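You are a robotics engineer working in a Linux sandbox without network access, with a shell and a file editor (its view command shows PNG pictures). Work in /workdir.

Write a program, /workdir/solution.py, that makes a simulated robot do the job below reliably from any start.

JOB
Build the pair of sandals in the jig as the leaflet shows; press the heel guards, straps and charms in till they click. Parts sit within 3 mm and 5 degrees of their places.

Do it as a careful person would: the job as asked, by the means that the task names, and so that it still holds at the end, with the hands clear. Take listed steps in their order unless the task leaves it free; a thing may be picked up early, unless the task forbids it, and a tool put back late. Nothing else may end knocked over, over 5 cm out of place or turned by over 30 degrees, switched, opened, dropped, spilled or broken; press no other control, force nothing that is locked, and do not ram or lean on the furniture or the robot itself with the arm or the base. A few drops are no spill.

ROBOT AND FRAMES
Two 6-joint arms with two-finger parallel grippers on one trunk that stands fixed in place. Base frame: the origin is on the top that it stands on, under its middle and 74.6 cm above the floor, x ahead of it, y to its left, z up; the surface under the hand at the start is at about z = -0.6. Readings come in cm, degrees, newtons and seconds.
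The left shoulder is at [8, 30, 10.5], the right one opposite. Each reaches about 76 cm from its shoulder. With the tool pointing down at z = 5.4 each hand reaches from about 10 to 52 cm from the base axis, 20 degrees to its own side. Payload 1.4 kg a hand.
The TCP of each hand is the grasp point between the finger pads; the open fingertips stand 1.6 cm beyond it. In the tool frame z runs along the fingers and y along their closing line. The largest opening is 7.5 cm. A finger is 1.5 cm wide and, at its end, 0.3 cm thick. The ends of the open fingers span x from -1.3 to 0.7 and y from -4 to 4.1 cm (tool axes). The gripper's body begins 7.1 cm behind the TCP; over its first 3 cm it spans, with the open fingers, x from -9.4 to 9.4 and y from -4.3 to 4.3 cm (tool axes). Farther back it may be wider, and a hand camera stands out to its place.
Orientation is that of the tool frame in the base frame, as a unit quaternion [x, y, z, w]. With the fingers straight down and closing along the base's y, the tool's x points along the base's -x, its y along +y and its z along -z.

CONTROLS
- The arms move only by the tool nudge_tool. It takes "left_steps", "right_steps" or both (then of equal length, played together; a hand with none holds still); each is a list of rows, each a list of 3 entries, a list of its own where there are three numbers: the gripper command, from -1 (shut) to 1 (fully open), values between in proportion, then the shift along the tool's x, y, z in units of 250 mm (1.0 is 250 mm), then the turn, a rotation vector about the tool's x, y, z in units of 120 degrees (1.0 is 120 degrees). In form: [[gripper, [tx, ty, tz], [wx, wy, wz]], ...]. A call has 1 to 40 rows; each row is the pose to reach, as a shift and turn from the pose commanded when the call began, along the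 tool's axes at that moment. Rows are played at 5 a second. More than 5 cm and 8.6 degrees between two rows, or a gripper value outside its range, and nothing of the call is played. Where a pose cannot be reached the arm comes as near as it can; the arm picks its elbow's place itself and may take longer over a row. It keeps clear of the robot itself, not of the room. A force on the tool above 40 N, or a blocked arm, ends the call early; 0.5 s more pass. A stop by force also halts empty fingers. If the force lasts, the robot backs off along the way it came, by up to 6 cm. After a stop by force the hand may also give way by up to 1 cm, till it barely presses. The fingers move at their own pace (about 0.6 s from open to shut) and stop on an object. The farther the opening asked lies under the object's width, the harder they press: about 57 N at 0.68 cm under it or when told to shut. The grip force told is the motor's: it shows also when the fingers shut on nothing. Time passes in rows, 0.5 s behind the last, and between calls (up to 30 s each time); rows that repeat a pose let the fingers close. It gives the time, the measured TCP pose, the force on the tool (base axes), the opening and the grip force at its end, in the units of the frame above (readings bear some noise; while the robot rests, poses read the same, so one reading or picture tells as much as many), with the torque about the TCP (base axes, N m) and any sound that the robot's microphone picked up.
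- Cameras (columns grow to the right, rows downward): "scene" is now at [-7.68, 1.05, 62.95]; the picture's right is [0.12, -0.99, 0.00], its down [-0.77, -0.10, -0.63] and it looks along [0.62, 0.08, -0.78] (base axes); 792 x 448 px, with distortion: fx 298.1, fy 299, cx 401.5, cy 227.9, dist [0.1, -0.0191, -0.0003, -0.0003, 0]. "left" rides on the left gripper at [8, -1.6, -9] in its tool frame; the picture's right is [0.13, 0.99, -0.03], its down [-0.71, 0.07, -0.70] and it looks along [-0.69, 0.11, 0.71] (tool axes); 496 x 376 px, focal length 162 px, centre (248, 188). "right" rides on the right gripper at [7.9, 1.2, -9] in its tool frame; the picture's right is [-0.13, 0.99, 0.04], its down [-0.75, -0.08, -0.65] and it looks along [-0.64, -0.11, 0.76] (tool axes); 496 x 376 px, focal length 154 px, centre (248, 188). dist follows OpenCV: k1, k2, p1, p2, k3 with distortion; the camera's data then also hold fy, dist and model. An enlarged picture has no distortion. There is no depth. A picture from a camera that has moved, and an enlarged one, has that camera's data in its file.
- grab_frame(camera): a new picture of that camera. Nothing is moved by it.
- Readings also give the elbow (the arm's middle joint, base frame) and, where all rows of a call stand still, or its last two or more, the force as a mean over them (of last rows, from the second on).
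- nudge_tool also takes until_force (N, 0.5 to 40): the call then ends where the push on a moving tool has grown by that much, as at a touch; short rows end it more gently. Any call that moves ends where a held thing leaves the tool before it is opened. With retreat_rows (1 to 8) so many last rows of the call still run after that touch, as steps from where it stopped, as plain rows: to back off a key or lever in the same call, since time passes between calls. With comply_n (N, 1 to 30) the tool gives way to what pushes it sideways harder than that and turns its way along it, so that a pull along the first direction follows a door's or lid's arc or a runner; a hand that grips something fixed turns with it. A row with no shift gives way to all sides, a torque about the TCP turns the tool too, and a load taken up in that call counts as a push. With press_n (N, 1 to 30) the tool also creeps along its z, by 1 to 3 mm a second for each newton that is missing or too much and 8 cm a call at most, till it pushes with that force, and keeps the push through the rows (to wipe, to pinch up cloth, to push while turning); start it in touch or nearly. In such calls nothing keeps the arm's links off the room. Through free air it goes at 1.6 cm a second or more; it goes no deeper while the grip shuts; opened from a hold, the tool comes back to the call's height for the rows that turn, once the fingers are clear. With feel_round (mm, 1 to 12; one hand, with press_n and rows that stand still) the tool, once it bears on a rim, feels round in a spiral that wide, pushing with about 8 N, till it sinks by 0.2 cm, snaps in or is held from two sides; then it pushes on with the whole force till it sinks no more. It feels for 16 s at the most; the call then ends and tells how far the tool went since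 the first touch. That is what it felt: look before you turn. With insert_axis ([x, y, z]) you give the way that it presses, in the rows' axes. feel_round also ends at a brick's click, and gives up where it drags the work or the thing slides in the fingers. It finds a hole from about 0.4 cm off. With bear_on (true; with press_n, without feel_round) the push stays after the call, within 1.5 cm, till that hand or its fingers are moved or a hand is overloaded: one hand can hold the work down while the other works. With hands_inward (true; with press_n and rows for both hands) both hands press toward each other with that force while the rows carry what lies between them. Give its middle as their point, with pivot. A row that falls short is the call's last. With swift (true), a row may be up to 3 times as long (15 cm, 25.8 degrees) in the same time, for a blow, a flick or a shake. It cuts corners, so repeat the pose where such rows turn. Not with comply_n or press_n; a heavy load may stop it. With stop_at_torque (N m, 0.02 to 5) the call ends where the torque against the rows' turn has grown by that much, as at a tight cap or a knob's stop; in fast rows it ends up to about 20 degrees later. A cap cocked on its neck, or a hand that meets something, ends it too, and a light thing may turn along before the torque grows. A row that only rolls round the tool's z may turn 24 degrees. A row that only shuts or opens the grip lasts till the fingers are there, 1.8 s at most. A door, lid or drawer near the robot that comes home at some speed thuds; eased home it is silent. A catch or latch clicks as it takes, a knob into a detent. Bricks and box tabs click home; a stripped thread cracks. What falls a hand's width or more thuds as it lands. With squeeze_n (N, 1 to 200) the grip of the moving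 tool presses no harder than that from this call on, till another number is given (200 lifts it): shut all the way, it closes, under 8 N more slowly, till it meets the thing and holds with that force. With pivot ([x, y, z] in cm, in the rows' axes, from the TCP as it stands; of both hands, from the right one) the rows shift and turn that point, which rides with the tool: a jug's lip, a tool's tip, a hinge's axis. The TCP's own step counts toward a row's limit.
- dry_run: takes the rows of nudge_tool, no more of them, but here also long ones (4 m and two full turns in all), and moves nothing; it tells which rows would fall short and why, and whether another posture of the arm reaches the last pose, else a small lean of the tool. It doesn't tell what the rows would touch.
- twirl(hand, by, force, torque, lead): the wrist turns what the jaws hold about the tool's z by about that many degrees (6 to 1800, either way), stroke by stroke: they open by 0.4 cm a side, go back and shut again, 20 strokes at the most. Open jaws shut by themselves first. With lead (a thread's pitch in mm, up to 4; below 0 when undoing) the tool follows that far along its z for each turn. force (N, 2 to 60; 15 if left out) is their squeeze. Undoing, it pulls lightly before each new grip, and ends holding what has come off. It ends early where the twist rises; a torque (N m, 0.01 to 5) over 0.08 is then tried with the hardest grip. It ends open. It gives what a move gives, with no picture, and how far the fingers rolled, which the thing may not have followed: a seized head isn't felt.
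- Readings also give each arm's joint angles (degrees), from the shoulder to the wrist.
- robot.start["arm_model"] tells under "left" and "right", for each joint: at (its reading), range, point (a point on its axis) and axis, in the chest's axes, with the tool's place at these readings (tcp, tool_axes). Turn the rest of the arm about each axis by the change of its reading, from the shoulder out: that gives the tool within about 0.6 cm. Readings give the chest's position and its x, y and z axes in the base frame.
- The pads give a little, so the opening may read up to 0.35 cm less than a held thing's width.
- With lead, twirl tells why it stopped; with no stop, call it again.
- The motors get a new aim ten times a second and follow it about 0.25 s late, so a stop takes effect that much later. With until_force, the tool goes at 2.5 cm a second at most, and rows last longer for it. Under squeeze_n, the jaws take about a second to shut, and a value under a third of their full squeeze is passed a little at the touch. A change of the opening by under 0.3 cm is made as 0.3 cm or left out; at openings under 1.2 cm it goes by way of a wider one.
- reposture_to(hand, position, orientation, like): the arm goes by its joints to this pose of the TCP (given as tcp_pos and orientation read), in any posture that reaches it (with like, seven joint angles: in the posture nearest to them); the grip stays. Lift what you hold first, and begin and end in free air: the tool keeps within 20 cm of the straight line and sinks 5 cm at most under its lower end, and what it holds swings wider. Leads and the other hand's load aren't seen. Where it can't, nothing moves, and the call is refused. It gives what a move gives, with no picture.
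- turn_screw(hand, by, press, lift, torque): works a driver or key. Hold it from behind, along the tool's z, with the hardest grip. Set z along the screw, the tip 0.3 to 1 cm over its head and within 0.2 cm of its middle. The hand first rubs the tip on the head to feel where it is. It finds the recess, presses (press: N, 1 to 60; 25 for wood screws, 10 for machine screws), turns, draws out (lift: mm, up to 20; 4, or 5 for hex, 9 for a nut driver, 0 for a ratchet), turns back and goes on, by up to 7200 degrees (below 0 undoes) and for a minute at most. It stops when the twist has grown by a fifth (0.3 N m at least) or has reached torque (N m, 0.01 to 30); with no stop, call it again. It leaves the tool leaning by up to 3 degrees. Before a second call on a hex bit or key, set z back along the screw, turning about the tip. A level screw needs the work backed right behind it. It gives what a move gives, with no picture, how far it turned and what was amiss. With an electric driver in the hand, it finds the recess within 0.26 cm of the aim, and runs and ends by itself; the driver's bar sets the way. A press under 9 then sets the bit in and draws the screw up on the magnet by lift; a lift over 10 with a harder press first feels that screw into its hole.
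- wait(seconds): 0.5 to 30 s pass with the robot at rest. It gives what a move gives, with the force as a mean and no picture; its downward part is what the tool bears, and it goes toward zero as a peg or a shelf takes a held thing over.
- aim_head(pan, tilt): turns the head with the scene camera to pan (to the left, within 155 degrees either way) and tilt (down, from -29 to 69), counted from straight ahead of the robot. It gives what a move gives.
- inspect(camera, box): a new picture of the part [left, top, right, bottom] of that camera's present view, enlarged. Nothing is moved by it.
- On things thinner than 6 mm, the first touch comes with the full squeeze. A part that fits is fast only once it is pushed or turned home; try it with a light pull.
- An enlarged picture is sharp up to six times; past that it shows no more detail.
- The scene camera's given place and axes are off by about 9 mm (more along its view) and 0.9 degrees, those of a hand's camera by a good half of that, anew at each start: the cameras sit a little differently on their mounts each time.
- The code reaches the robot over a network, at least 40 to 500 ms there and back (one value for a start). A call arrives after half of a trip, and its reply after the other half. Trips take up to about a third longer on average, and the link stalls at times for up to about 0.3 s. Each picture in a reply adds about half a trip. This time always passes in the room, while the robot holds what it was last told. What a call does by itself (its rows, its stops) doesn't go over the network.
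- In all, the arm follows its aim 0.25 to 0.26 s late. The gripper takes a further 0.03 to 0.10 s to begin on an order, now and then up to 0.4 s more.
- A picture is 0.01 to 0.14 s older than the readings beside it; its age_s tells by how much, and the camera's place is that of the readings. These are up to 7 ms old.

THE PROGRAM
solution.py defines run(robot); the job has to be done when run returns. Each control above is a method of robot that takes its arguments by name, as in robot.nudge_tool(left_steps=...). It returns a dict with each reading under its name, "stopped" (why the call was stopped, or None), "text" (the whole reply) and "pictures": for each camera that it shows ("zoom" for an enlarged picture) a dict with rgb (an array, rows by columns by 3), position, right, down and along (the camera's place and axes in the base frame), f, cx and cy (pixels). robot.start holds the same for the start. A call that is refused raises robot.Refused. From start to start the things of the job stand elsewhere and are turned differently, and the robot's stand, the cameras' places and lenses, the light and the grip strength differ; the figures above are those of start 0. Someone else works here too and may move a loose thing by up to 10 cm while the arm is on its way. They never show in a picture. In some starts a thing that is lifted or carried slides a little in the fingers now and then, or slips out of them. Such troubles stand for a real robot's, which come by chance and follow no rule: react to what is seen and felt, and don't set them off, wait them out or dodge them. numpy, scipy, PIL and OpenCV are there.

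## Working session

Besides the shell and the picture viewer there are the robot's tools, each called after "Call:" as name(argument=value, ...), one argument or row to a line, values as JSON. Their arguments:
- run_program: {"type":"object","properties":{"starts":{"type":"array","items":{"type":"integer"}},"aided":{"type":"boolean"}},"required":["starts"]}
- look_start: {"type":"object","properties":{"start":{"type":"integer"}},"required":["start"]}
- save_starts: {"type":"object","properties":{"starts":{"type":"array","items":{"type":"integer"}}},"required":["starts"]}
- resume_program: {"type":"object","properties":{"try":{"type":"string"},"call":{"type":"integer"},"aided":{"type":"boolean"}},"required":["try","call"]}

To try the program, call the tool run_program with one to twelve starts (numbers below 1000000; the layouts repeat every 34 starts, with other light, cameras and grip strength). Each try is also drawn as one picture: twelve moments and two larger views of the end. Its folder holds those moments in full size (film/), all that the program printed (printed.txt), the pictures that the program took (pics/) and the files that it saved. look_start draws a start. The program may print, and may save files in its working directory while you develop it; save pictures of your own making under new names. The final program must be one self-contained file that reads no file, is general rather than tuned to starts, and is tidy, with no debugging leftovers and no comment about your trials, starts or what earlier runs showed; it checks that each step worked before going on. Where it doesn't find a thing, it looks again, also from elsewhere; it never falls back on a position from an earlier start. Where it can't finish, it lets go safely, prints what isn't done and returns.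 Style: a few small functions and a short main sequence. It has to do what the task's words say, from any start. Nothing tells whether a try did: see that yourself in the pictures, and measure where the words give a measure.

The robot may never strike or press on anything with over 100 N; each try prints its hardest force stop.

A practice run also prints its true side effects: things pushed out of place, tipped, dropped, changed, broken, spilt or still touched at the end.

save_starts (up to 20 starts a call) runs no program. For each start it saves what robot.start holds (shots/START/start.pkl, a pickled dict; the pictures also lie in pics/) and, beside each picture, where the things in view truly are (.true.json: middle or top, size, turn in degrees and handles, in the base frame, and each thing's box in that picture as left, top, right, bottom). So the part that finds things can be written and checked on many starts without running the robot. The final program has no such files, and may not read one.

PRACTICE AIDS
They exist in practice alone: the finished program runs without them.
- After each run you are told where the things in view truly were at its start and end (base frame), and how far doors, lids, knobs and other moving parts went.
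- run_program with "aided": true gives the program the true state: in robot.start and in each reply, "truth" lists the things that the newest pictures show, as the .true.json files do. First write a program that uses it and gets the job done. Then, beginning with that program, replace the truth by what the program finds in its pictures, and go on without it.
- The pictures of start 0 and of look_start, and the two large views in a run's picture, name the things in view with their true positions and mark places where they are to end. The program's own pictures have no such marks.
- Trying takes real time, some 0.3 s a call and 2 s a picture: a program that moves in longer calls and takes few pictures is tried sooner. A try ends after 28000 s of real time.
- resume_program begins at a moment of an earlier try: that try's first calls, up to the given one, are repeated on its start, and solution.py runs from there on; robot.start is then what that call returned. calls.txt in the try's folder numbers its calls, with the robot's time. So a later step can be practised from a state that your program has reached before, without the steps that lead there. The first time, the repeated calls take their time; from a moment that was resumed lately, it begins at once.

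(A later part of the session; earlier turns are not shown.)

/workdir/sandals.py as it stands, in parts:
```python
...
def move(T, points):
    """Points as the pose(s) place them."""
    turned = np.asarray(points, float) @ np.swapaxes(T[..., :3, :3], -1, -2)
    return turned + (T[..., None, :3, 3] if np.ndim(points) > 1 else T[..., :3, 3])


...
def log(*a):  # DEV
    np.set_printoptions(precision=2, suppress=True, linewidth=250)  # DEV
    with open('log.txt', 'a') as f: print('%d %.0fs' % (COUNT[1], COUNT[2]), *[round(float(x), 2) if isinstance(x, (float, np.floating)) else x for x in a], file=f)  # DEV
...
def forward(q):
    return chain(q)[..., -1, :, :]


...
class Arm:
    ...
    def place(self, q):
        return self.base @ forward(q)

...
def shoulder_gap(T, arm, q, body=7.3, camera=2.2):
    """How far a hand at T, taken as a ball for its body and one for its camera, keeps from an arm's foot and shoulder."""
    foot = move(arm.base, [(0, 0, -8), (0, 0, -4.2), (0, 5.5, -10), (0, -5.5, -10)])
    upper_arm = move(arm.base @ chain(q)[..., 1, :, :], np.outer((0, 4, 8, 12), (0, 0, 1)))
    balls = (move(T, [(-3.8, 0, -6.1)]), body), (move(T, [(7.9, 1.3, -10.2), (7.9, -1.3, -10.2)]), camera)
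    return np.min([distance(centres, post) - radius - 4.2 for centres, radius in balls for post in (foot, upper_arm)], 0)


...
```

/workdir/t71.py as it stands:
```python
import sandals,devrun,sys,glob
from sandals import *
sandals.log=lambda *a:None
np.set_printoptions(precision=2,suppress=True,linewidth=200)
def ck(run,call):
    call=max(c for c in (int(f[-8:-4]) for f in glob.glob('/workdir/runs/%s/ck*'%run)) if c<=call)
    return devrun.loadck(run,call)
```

```bash
cd /workdir && cat > t77.py <<'E'
from t71 import *
import re
for run in ('053_start226','053_start233','053_start234','051_start213','051_start222','051_start223'):
    L=open(f'runs/{run}/log.txt').read().split('\n');b=ck(run,300)
    for i,l in enumerate(L):
        if "robot's body" in l and 'STOP' in L[i+1]:
            a=b.arms['right' in l.split('TEXT')[1][:8]];read,cmd=[np.array(x.split(),float) for x in re.findall(r'\[(.*?)\]',L[i+1])]
            T=forward(read)
            print(run[-3:],l.split()[0],a.side[0],read.round(),'gap %.1f %.1f'%(shoulder_gap(a.place(read),a,read),shoulder_gap(a.place(cmd),a,cmd)),'tip',T[:3,3].round(),'cam',move(T,(7.9,0,-9)).round(),'body',move(T,(-3.8,0,-6.1)).round(),re.findall(r'short by (\S+)',l))
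E
python3 t77.py | sed 's/\. / /g; s/\.\]/]/g; s/  */ /g'
```

```text
226 265 l [-83 -20 133 70 -1 -39] gap 3.4 2.3 tip [ -1 -14 -3] cam [-7 -8 6] body [ 2 -17 3] ['1.2']
226 272 l [-93 -33 144 59 -12 -52] gap 2.2 1.5 tip [ -1 -14 -5] cam [-8 -8 1] body [ 1 -16 2] ['1.7']
226 275 l [-93 -33 143 58 -11 -53] gap 2.6 1.4 tip [ -1 -15 -5] cam [-9 -8 1] body [ 1 -16 2] []
226 282 l [-81 -2 131 67 7 -21] gap 1.6 1.3 tip [ -1 -14 -6] cam [-4 -9 5] body [ 1 -18 -1] ['0.3']
226 290 l [-77 -11 135 65 6 -32] gap 2.8 2.4 tip [ -1 -14 -6] cam [ -5 -10 5] body [ 3 -18 -0] ['1.3']
226 293 l [-77 -11 135 64 6 -33] gap 2.9 1.4 tip [ -1 -14 -6] cam [ -5 -10 5] body [ 3 -18 -0] ['0.4']
226 300 l [-79 9 126 73 11 -16] gap 2.0 1.7 tip [ -2 -14 -6] cam [ -3 -12 6] body [ 2 -19 -2] ['0.5']
226 306 l [-119 -23 135 69 -2 48] gap 3.0 1.0 tip [ -3 -14 -3] cam [ 4 -12 6] body [ -7 -14 3] ['1.2']
233 275 r [ 88 -12 130 57 -0 58] gap 8.9 7.4 tip [-3 21 -4] cam [-10 16 4] body [ 0 22 2] ['2.1']
234 263 r [ 72 47 60 62 -21 99] gap 28.5 28.7 tip [ 6 52 -5] cam [ 2 52 7] body [11 49 -1] ['0.4']
234 272 r [ 78 28 88 28 -21 -11] gap 25.3 25.5 tip [ 5 49 -3] cam [ 7 38 -2] body [ 6 49 4] ['1.6']
234 283 l [-78 -20 134 70 2 38] gap 3.0 2.6 tip [ 5 -12 -3] cam [ 9 -5 6] body [ 4 -16 3] ['0.4']
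234 308 l [-44 -4 133 73 7 52] gap 2.6 1.7 tip [ 9 -7 -6] cam [13 -1 3] body [ 11 -12 -1] ['1.2']
234 313 l [-50 -8 134 73 0 38] gap 2.0 2.4 tip [ 9 -6 -5] cam [11 -1 6] body [ 10 -12 -0] ['1.0']
234 318 l [-48 -9 135 72 1 39] gap 1.5 1.7 tip [ 9 -6 -5] cam [11 -0 5] body [ 10 -11 -0] ['1.1']
234 332 l [-49 9 129 77 2 52] gap 3.3 1.8 tip [ 9 -7 -7] cam [15 -3 3] body [ 11 -13 -3] ['1.4']
234 549 l [ 98 -14 143 62 38 108] gap 3.0 3.0 tip [ 5 16 -8] cam [-7 18 -6] body [ 4 16 -1] ['0.4']
213 416 l [ 36 11 131 78 -3 -40] gap 1.7 1.6 tip [ 8 3 -6] cam [12 -0 5] body [12 9 -3] ['0.8']
213 435 l [-22 11 133 78 5 49] gap 1.1 0.9 tip [ 8 -1 -6] cam [12 4 3] body [13 -6 -3] ['1.1']
213 440 l [-27 9 134 75 4 39] gap 1.3 1.3 tip [ 8 -2 -7] cam [11 3 4] body [13 -7 -4] ['0.4']
213 445 r [79 27 95 10 -3 28] gap 29.2 29.5 tip [ 7 53 -4] cam [ 2 42 -3] body [ 9 50 3] ['1.4']
222 769 r [134 7 127 81 2 34] gap 2.4 2.5 tip [-8 6 -4] cam [-11 2 7] body [-11 12 -1] ['0.6']
223 392 l [ 15 12 134 76 -8 -43] gap 1.0 0.8 tip [ 7 1 -7] cam [10 -5 3] body [13 5 -4] ['0.6']
223 494 l [ 2 11 134 76 5 47] gap 1.0 0.8 tip [ 8 2 -7] cam [9 9 3] body [14 0 -4] ['0.5']
```

```bash
cd /workdir && ls && wc -l src/*.py
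```

```text
B
K
L
R
S
__pycache__
build.sh
bundle.py
calibs.pkl
charmposes.pkl
ckmap.py
dev.py
devrun.py
e.py
e1.py
guardposes.pkl
jigfit.pkl
jigfit2.pkl
kin.py
layouts
lib.py
mem.txt
models.py
mont.py
o1
o2
old
old_collect.py
outlines.pkl
pics
runs
sandals.py
shots
snaps.py
solution.py
src
src_048
src_049
src_050
src_052
src_053
start0
sub.py
t1.py
t10.py
t11.py
t12.py
t13.py
t14.py
t15.py
t16.py
t17.py
t18.py
t19.py
t2.py
t20.py
t21.py
t22.py
t23.py
t24.py
t25.py
t26.py
t27.py
t28.py
t29.py
t3.py
t30.py
t31.py
t32.py
t33.py
t34.py
t35.py
t36.py
t37.py
t38.py
t39.py
t4.py
t40.py
t41.py
t42.py
t43.py
t44.py
t45.py
t46.py
t47.py
t48.py
t49.py
t5.py
t50.py
t51.py
t52.py
t53.py
t54.py
t55.py
t56.py
t6.py
t60.py
t61.py
t62.py
t63.py
t64.py
t65.py
t66.py
t67.py
t7.py
t70.py
t71.py
t72.py
t73.py
t74.py
t75.py
t76.py
t77.py
t8.py
t9.py
v
vis.py
   190 src/1_geometry.py
    15 src/1z_dev.py
   201 src/2_parts.py
   220 src/3_vision.py
   274 src/4_arm.py
   222 src/5_survey.py
   168 src/6_moves.py
   280 src/7_bench.py
   291 src/8_grasps.py
   525 src/9_skills.py
  2386 total
```

```bash
cd /workdir && cat src/1_geometry.py src/2_parts.py
```

```text
"""Builds the pair of sandals in the jig.

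All poses are 4 x 4 matrices (cm, degrees) in the jig's frame: the origin is on the table under the
jig's middle, x points to the right foot, y to the toes and z up. Parts are found by matching
their outlines in the pictures, and both arms are calibrated by looking at the jig.
"""
import contextlib
import copy
import itertools
from collections import Counter, namedtuple

import cv2
import numpy as np
from scipy import fft, ndimage
from scipy.interpolate import CubicSpline
from scipy.optimize import least_squares
from scipy.spatial import ConvexHull
from scipy.spatial.transform import Rotation

cv2.setNumThreads(1)
RANDOM = np.random.default_rng(0)
norm = np.linalg.norm


class Trouble(Exception):
    """A step that did not work out."""


MISHAPS = Trouble, ValueError, LookupError, TypeError, cv2.error


# ------------------------------------------------------------------ poses

def turn(axis, angle):
    """Turn(s) about 'x', 'y' or 'z'."""
    angle = np.radians(angle)
    i, j = {'x': (1, 2), 'y': (2, 0), 'z': (0, 1)}[axis]
    T = np.zeros(np.shape(angle) + (4, 4)) + np.eye(4)
    T[..., i, i] = T[..., j, j] = np.cos(angle)
    T[..., j, i] = np.sin(angle)
    T[..., i, j] = -T[..., j, i]
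    return T


def pose(p=(0, 0, 0), R=np.eye(3)):
    T = np.zeros(np.broadcast_shapes(np.shape(p)[:-1], R.shape[:-2]) + (4, 4)) + np.eye(4)
    T[..., :3, :3], T[..., :3, 3] = R[..., :3, :3], p
    return T


def lift(height):
    return pose((0, 0, height))


def spin(vector):
    return Rotation.from_rotvec(vector, degrees=True).as_matrix()


def angles(T):
    return Rotation.from_matrix(T[..., :3, :3]).as_rotvec(degrees=True)


def inv(T):
    R = np.swapaxes(T[..., :3, :3], -1, -2)
    return pose(-(R @ T[..., :3, 3:])[..., 0], R)


def move(T, points):
    """Points as the pose(s) place them."""
    turned = np.asarray(points, float) @ np.swapaxes(T[..., :3, :3], -1, -2)
    return turned + (T[..., None, :3, 3] if np.ndim(points) > 1 else T[..., :3, 3])


def gap(A, B):
    """Shift and turn, along the world's axes, that lead from A to B."""
    return np.concatenate([B[..., :3, 3] - A[..., :3, 3], angles(B @ inv(A))], -1)


def nudged(T, step):
    return pose(T[:3, 3] + step[:3], spin(step[3:]) @ T[:3, :3])


def unit(v):
    return v / (norm(v, axis=-1, keepdims=True) + 1e-12)


def tilt(T):
    return np.degrees(np.arccos(np.clip(T[..., 2, 2], -1, 1)))


def righted(down):
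    """The least turn that makes this direction point down."""
    axis = np.cross(down, (0, 0, -1.)) + (1e-9, 0, 0)
    return pose(R=spin(unit(axis) * np.degrees(np.arccos(np.clip(-down[2], -1, 1)))))


def heading(T):
    return np.degrees(np.arctan2(T[1, 0] - T[0, 1], T[0, 0] + T[1, 1]))


# ------------------------------------------------------------------ outlines and solids

def arc(radius, first, last, count, centre=(0, 0)):
    a = np.radians(np.linspace(first, last, count))
    return np.c_[np.cos(a), np.sin(a)] * radius + centre


def circle(radius, count=20, centre=(0, 0)):
    return arc(radius, 0, 360, count + 1, centre)[:-1]


def rounded(width, length, radius, count=4):
    corners = np.array([(1, 1), (-1, 1), (-1, -1), (1, -1)]) * (width / 2 - radius, length / 2 - radius)
    return np.vstack([arc(radius, 90 * k, 90 * k + 90, count, c) for k, c in enumerate(corners)])


def smooth(outline, count):
    closed = np.vstack([outline, outline[:1]])
    spline = CubicSpline(np.arange(len(closed)), closed, bc_type='periodic')
    return spline(np.arange(count) * len(outline) / count)


def grow(outline, by):
    along = unit(np.roll(outline, -1, 0) - outline)
    both = along + np.roll(along, 1, 0)
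    return outline + both[:, ::-1] * (1, -1) * 2 * by / (both * both).sum(1, keepdims=True)


def mirror(outline):
    return np.asarray(outline)[::-1] * (-1, 1)


def ring(outline, z):
    return np.c_[outline, np.full(len(outline), float(z))]


def skin(*rings):
    """Triangles that join these rings."""
    a = np.array(rings, float)
    b = np.roll(a, -1, 1)
    tri = np.concatenate([np.stack(c, 2).reshape(-1, 3, 3) for c in ((a[:-1], b[:-1], b[1:]), (a[:-1], b[1:], a[1:]))])
    return tri[norm(np.cross(tri[:, 1] - tri[:, 0], tri[:, 2] - tri[:, 0]), axis=1) > 1e-9]


def loft(*rings):
    """Triangles of the closed solid through these rings."""
    first, last = (np.zeros_like(r) + np.mean(r, 0) for r in (rings[0], rings[-1]))
    tri = skin(first, *rings, last)
    return tri if np.linalg.det(tri).sum() > 0 else tri[:, ::-1]


def prism(outline, bottom, top):
    return loft(ring(outline, bottom), ring(outline, top))


def cavity(outline, bottom, top):
    return skin(ring(grow(outline, .01), top), ring(outline, top), ring(outline, bottom), ring(grow(outline, -.01), bottom))


class Mesh:
    """A shape's triangles, with samples along its edges: place, direction and the two faces' normals."""

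    def __init__(self, solids, step, shown=None, floors=(), like=None):
        self.tri, self.step, self.floors = np.concatenate(solids), step, floors
        normals = unit(np.cross(self.tri[:, 1] - self.tri[:, 0], self.tri[:, 2] - self.tri[:, 0]))
        a, b = self.tri.reshape(-1, 3), np.roll(self.tri, -1, 1).reshape(-1, 3)
        index = {(tuple(p), tuple(q)): i for i, (p, q) in enumerate(zip(a.round(5), b.round(5)))}
        pairs = np.array([(i, index[q, p]) for (p, q), i in index.items() if index.get((q, p), -1) > i])
        pairs = pairs[(normals[pairs[:, 0] // 3] * normals[pairs[:, 1] // 3]).sum(1) < .9999]
        self.pair = pairs = like.pair if like else pairs  # DEV
        start, span = a[pairs[:, 0]], (b - a)[pairs[:, 0]]
        counts = np.maximum(1, np.round(norm(span, axis=1) / step)).astype(int)
        self.count = counts = like.count if like else counts  # DEV
        i = np.repeat(np.arange(len(pairs)), counts)
        self.points = start[i] + span[i] * np.concatenate([(np.arange(n) + .5) / n for n in counts])[:, None]
        self.along, self.face1, self.face2 = unit(span)[i], normals[pairs[i, 0] // 3], normals[pairs[i, 1] // 3]
        self.weight = np.minimum(1, (norm(span, axis=1) / counts)[i] / step) * (shown(self.points) if shown else 1)
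        self.sharp = (self.face1 * self.face2).sum(1) < .72
        self.convex = (np.cross(self.face1, self.face2) * self.along).sum(1) > 0
        corners = np.unique(a.round(4), axis=0)
        self.hull = corners[ConvexHull(corners).vertices]
        self.middle = (corners.min(0) + corners.max(0)) / 2
        self.centre_of_mass = np.average(self.tri.sum(1) / 4, 0, np.linalg.det(self.tri))
        self.size = 2 * norm(corners - self.middle, axis=1).max()

    def squashed(self, grasp, share):
        """The shape as it looks when the fingers press it to this share of its width."""
        mesh, axis = copy.copy(self), grasp[:3, 1]
        mesh.points, mesh.tri = (p + (share - 1) * ((p - grasp[:3, 3]) @ axis)[..., None] * axis for p in (self.points, self.tri))
        return mesh


# ------------------------------------------------------------------ the jig and the parts (right foot)

JIG_TOP, POCKET_FLOOR, SOLE_HEIGHT = .98, .37, 2.09
POCKET = smooth(np.array([
    (-.2, -8.65), (1.45, -8.4), (2.75, -7.12), (3.12, -5.05), (3.35, -2.03), (3.58, .98), (3.6, 4.01), (3.01, 6.46),
    (1.53, 8.13), (-.4, 8.58), (-2.18, 7.96), (-3.24, 6.32), (-3.55, 3.97), (-3.48, 1.01), (-3.26, -1.99),
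    (-3.06, -5), (-2.75, -6.99), (-1.76, -8.24)]), 54)
SOLE, HEEL, ROUND_AT, SQUARE_AT = grow(POCKET, -.11), (0, -5.65), (0, -5.42), (0, 3.18)
RECESS_DEPTH, WELL_DEPTH = .5, 1.29
TOE = np.array([(2.53, 6.1), (2.13, 6.81), (1.53, 7.43), (.815, 7.84), (-.1, 8.02), (-1.05, 7.9), (-1.88, 7.48), (-2.53, 6.63)])
STRAP_SLOT = np.array([(2.53, 1.33), (2.93, 1.33), (2.93, 5.43), (2.53, 5.43)])
GUARD_SLOT = np.vstack([arc(2.52, 186.7, 353.3, 11, HEEL), arc(2.15, 352.2, 187.8, 11, HEEL)])
FLANK = np.vstack([GUARD_SLOT[11], (2.53, -1.45), STRAP_SLOT])
RECESS = np.vstack([FLANK, TOE, mirror(FLANK), GUARD_SLOT[:11]])
BED = grow(np.vstack([FLANK[1], TOE, FLANK[1] * (-1, 1), GUARD_SLOT[:10:-1]]), -.075)
LETTERS = {'left': [(-.36, -6.15), (.4, -6.15), (.4, -5.86), (0, -5.86), (0, -4.22), (-.36, -4.22)],
           'right': [(-.45, -6.15), (-.1, -6.15), (-.1, -5.3), (.1, -5.3), (.1, -6.15), (.47, -6.15), (.47, -4.4), (.3, -4.22), (-.45, -4.22)]}
PLATE, BOLTS = rounded(21, 21, .5), np.array([(-11.65, 0, 0), (11.65, 0, 0)])
POCKETS = POCKET + (5, 0), mirror(POCKET + (5, 0))
JIG = Mesh([prism(PLATE, POCKET_FLOOR, JIG_TOP), prism(PLATE, 0, POCKET_FLOOR - .001),
            *(cavity(o, POCKET_FLOOR, JIG_TOP) for o in POCKETS)], .5, lambda p: abs(p[:, 2] - POCKET_FLOOR + .001) > 1e-4)
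BED_HEIGHT, CUSHION_HEIGHT, GUARD_HEIGHT, STRAP_HEIGHT, RACK_HEIGHT, HEAD, PEG = .85, .7, 3.56, 4.56, 1.29, .8, .6
ROUND, SQUARE = circle(1.484, 24), rounded(3.37, 2.97, .78)
RACK_HOLES = [(3.6 * k - 9, 0) for k in range(6)]


def sole_mesh(flip):
    def shown(points):
        on_floor = [cv2.pointPolygonTest(flip(BED).astype('f'), point[:2], True) > -.2 for point in points]
        return (abs(points[:, 2] + WELL_DEPTH + .001) > 1e-4) & (on_floor | (abs(points[:, 2] + RECESS_DEPTH) > 1e-4))
    wells = [cavity(o, -WELL_DEPTH, -RECESS_DEPTH) for o in (circle(1.555, 20, ROUND_AT), rounded(3.49, 3.12, .86) + SQUARE_AT)]
    slots = [cavity(grow(o, -.002), -WELL_DEPTH - .001, -RECESS_DEPTH) for o in (STRAP_SLOT, mirror(STRAP_SLOT), GUARD_SLOT)]
    layers = [prism(flip(SOLE), -WELL_DEPTH, 0), prism(flip(SOLE), -SOLE_HEIGHT, -WELL_DEPTH - .001)]
    return Mesh([*layers, cavity(flip(RECESS), -RECESS_DEPTH, 0), *wells, *slots], .25, shown, [ring(flip(RECESS), -RECESS_DEPTH)])


def footbed_mesh(flip, letter):
    return Mesh([prism(flip(BED), 0, BED_HEIGHT), cavity(np.array(letter), BED_HEIGHT - .005, BED_HEIGHT)], .25)


def guard_mesh():
    section = np.array([(2.215, GUARD_HEIGHT), (2.485, GUARD_HEIGHT), (2.485, 0), (2.215, 0)])
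    return Mesh([loft(*[np.c_[np.outer(section[:, 0], way), section[:, 1]] for way in arc(1, 190.2, 349.8, 13)])], .15)


def strap_mesh():
    ways = np.vstack([(1, 0), arc(1, 0, 90, 7)])
    half = np.vstack([(2.92, 1.24), ways[1:] * (2, 1.96) + (.92, STRAP_HEIGHT - 1.96)])
    outer = np.vstack([half, mirror(half)])
    inner = outer - .36 * np.vstack([ways, mirror(ways)])
    band = loft(*[np.array([(o[0], -2.8, o[1]), (o[0], 2.8, o[1]), (i[0], 2.8, i[1]), (i[0], -2.8, i[1])]) for o, i in zip(outer, inner)])
    tabs = [prism(rounded(.33, 3.98, .01, 2) + (x, .4), 0, 1.241) for x in (-2.735, 2.735)]
    holes = [cavity(circle(.265, 12, (0, y)), STRAP_HEIGHT - .005, STRAP_HEIGHT) for y in (-1.9, 0, 1.9)]
    return Mesh([band, *tabs, *holes], .2, lambda p: abs(p[:, 2] - 1.241) > 1e-4)


def rack_mesh():
    holes = [cavity(circle(.255, 12, at), RACK_HEIGHT - .005, RACK_HEIGHT) for at in RACK_HOLES]
    return Mesh([prism(rounded(21.94, 2.8, .03, 2), 0, RACK_HEIGHT), *holes], .2)


def charm_mesh(outline):
    peg = loft(ring(circle(.138, 12), -PEG), ring(circle(.24, 12), .19 - PEG), ring(circle(.24, 12), .001))
    return Mesh([prism(outline, 0, HEAD), peg], .08, lambda p: abs(p[:, 2] - .001) > 1e-4)


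def both_halves(half):
    """A closed outline from its right half, which runs from the heel end to the toe end."""
    return np.vstack([half, mirror(half[1:-1])])


def five_times(half):
    """A five-fold outline from half a sector, which runs from a notch to the point at the toe end."""
    sector = np.vstack([half, mirror(half[1:-1])])
    return np.vstack([sector @ turn('z', 72 * k)[:2, :2].T for k in range(5)])


CHARMS = {
    'cloud': both_halves(np.array([(0, -.49), (.621, -.49), (.81, -.396), (.896, -.195), (.898, -.02), (.697, .195), (.487, .226),
                                   (.435, .454), (.221, .616), (0, .659)])),
    'ball': circle(.78, 24),
    'star': five_times(np.array([(.309, .425), (.077, .842), (0, .878)])),
    'diamond': rounded(1.37, 1.37, .195, 3) @ turn('z', 45)[:2, :2],
    'heart': both_halves(np.array([(0, -.773), (.086, -.69), (.742, .021), (.819, .256), (.745, .524), (.52, .7), (.226, .703), (0, .531)])),
    'flower': five_times(np.array([(.323, .446), (.293, .632), (.169, .764), (0, .815)]))}


def stable_rests(mesh, symmetry):
    """Directions, in a shape's own frame, that may point down while it lies at rest."""
    planes = ConvexHull(mesh.hull).equations
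    normals, depths = planes[:, :3], -planes @ (*mesh.centre_of_mass, 1)
    feet = mesh.centre_of_mass + normals * depths[:, None]
    stable = ((feet @ normals.T + planes[:, 3]).max(1) < .02) & (depths < 2.2 * depths.min() + .1)
    rests = []
    for normal in normals[stable][np.argsort(depths[stable])]:
        if all((symmetry[:, :3, :3] @ normal @ rest).max() < .9 for rest in rests):
            rests.append(normal)
    return rests


def steadiness(mesh, rest):
    """By how many degrees a shape can be tipped before it falls off this rest."""
    points = move(righted(rest), mesh.hull - mesh.centre_of_mass)
    foot = points[points[:, 2] < points[:, 2].min() + .003 * mesh.size]
    return np.degrees(np.arctan2((foot[:, :2] @ circle(1).T).max(0).min(), -foot[0, 2]))


def orientations(rests, symmetry, step):
    """Turns that lay a shape on each of these rests at all headings, leaving out look-alikes."""
    turns = []
    for rest in rests:
        alike = (symmetry[:, :3, :3] @ rest @ rest > .999).sum()
        turns += list(turn('z', np.arange(0, 360 / alike, step)) @ righted(rest))
    return np.array(turns)


def folds(count):
    return turn('z', np.arange(count) * 360 / count)


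class Part:
    """A thing on the table. Its place is `seat` in the frame of its `host`, which it enters by `entry` cm."""

    def __init__(self, name, kind, mesh, colour, symmetry=folds(1), host=None, seat=None, entry=0., outlines=None):
        self.name, self.kind, self.mesh, self.colour, self.symmetry = name, kind, mesh, colour, symmetry
        self.host, self.seat, self.entry, self.outlines = host, seat, entry, outlines
        self.rests = stable_rests(mesh, symmetry) if kind in ('guard', 'strap', 'charm') else [np.array([0, 0, -1.])]
        self.T, self.presses = None, 0
        self.last_places, self.wrong_places, self.hints, self.searches, self.sights, self.failed_holds = [], [], [], [], [], []
        self.placed = self.clicked = self.confirmed = self.seen_closely = self.carried = self.turned_over = False

    @property
    def middle(self):
        return move(self.T, self.mesh.middle)

    @property
    def seats(self):
        """Its place as it may be turned there, all looking alike."""
        return self.host.T @ self.seat @ self.symmetry

    @property
    def outline(self):
        """The ground that it covers."""
        return cv2.convexHull(move(self.T, self.mesh.hull)[:, :2].astype('f'))[:, 0]

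    def distance_to(self, points):
        """From the ground that it covers to the nearest of the points; below 0 for one inside."""
        outline = self.outline
        return -max(cv2.pointPolygonTest(outline, (float(p[0]), float(p[1])), True) for p in points)

    def may_be_at(self, point):
        """False where it was looked for in vain, and for a white part at the jig's bolts, which look much like it."""
        return all(norm((point - at)[:2]) > 1.5 for at in self.wrong_places + list(BOLTS) * (self.colour == 'white' and not self.carried))

    def follow_hint(self, least):
        """Supposes that it lies where something looked most like it."""
        score, spot = max((hint for hint in self.hints if self.may_be_at(hint[1])), key=lambda hint: hint[0], default=(0, None))
        if score > least and self.mesh.size < 5:
            self.T = self.poses_at(spot + (0, 0, .6), 360)[0]

    def lose(self):
        (self.last_places if self.confirmed else self.wrong_places).append(self.middle * (1, 1, 0))
        self.last_places = self.last_places or self.wrong_places[:1]
        self.T, self.wrong_places, self.confirmed, self.seen_closely = None, self.wrong_places * (not self.confirmed), False, False

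    def look_alike(self, T, like):
        """Of the poses that look the same as T, the one that is turned least from `like`."""
        return T @ self.symmetry[norm(angles(inv(like) @ T @ self.symmetry), axis=1).argmin()]

    def poses_at(self, point, step, rests=None):
        """All the ways it may lie with its middle at the point."""
        return pose(point) @ orientations(rests or self.rests, self.symmetry, step) @ pose(-self.mesh.middle)


def make_parts():
    """The rack, and the parts in the order of the leaflet."""
    jig = Part('jig', 'jig', JIG, 'dark')
    jig.T, jig.placed = np.eye(4), True
    feet = [('left', mirror, -5, 'orange', [('cloud', 'white', 1), ('ball', 'blue', 24), ('star', 'yellow', 5)]),
            ('right', np.array, 5, 'teal', [('diamond', 'green', 4), ('heart', 'red', 1), ('flower', 'purple', 5)])]
    either_end = np.array([np.eye(4), lift(GUARD_HEIGHT) @ turn('y', 180)])
    either_face = np.array([np.eye(4), lift(CUSHION_HEIGHT) @ turn('y', 180)])
    parts = []
    for foot, flip, x, colour, charms in feet:
        sole = Part(foot + ' sole', 'sole', sole_mesh(flip), 'white', folds(1), jig, pose((x, 0, POCKET_FLOOR + SOLE_HEIGHT)), .6,
                    [flip(SOLE), flip(RECESS)])
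        strap = Part(colour + ' strap', 'strap', strap_mesh(), colour, folds(1), sole, pose((0, 2.98, -1.24)), 1.24)
        parts += [sole, strap,
                  Part(colour + ' heel guard', 'guard', guard_mesh(), colour, either_end, sole, pose((0, -5.63, -1.26)), 1.26),
                  Part(foot + ' footbed', 'footbed', footbed_mesh(flip, LETTERS[foot]), 'cream', folds(1), sole, lift(-RECESS_DEPTH),
                       RECESS_DEPTH, [flip(BED)])]
        for name, outline, shade, count, at in ('round', ROUND, 'blue', 24, ROUND_AT), ('square', SQUARE, 'pink', 2, SQUARE_AT):
            parts.append(Part('%s %s cushion' % (foot, name), 'cushion', Mesh([prism(outline, 0, CUSHION_HEIGHT)], .12), shade,
                              (folds(count)[:, None] @ either_face).reshape(-1, 4, 4), sole, pose((*at, .05 - WELL_DEPTH)), .75))
        for y, (name, shade, count) in zip((-1.9, 0, 1.9), charms):
            parts.append(Part('%s %s charm' % (shade, name), 'charm', charm_mesh(CHARMS[name]), shade, folds(count), strap,
                              pose((0, y, STRAP_HEIGHT)), PEG))
    parts.sort(key=lambda part: ('sole', 'cushion', 'footbed', 'guard', 'strap', 'charm').index(part.kind))
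    return Part('rack', 'rack', rack_mesh(), 'dark', folds(2)), parts
```

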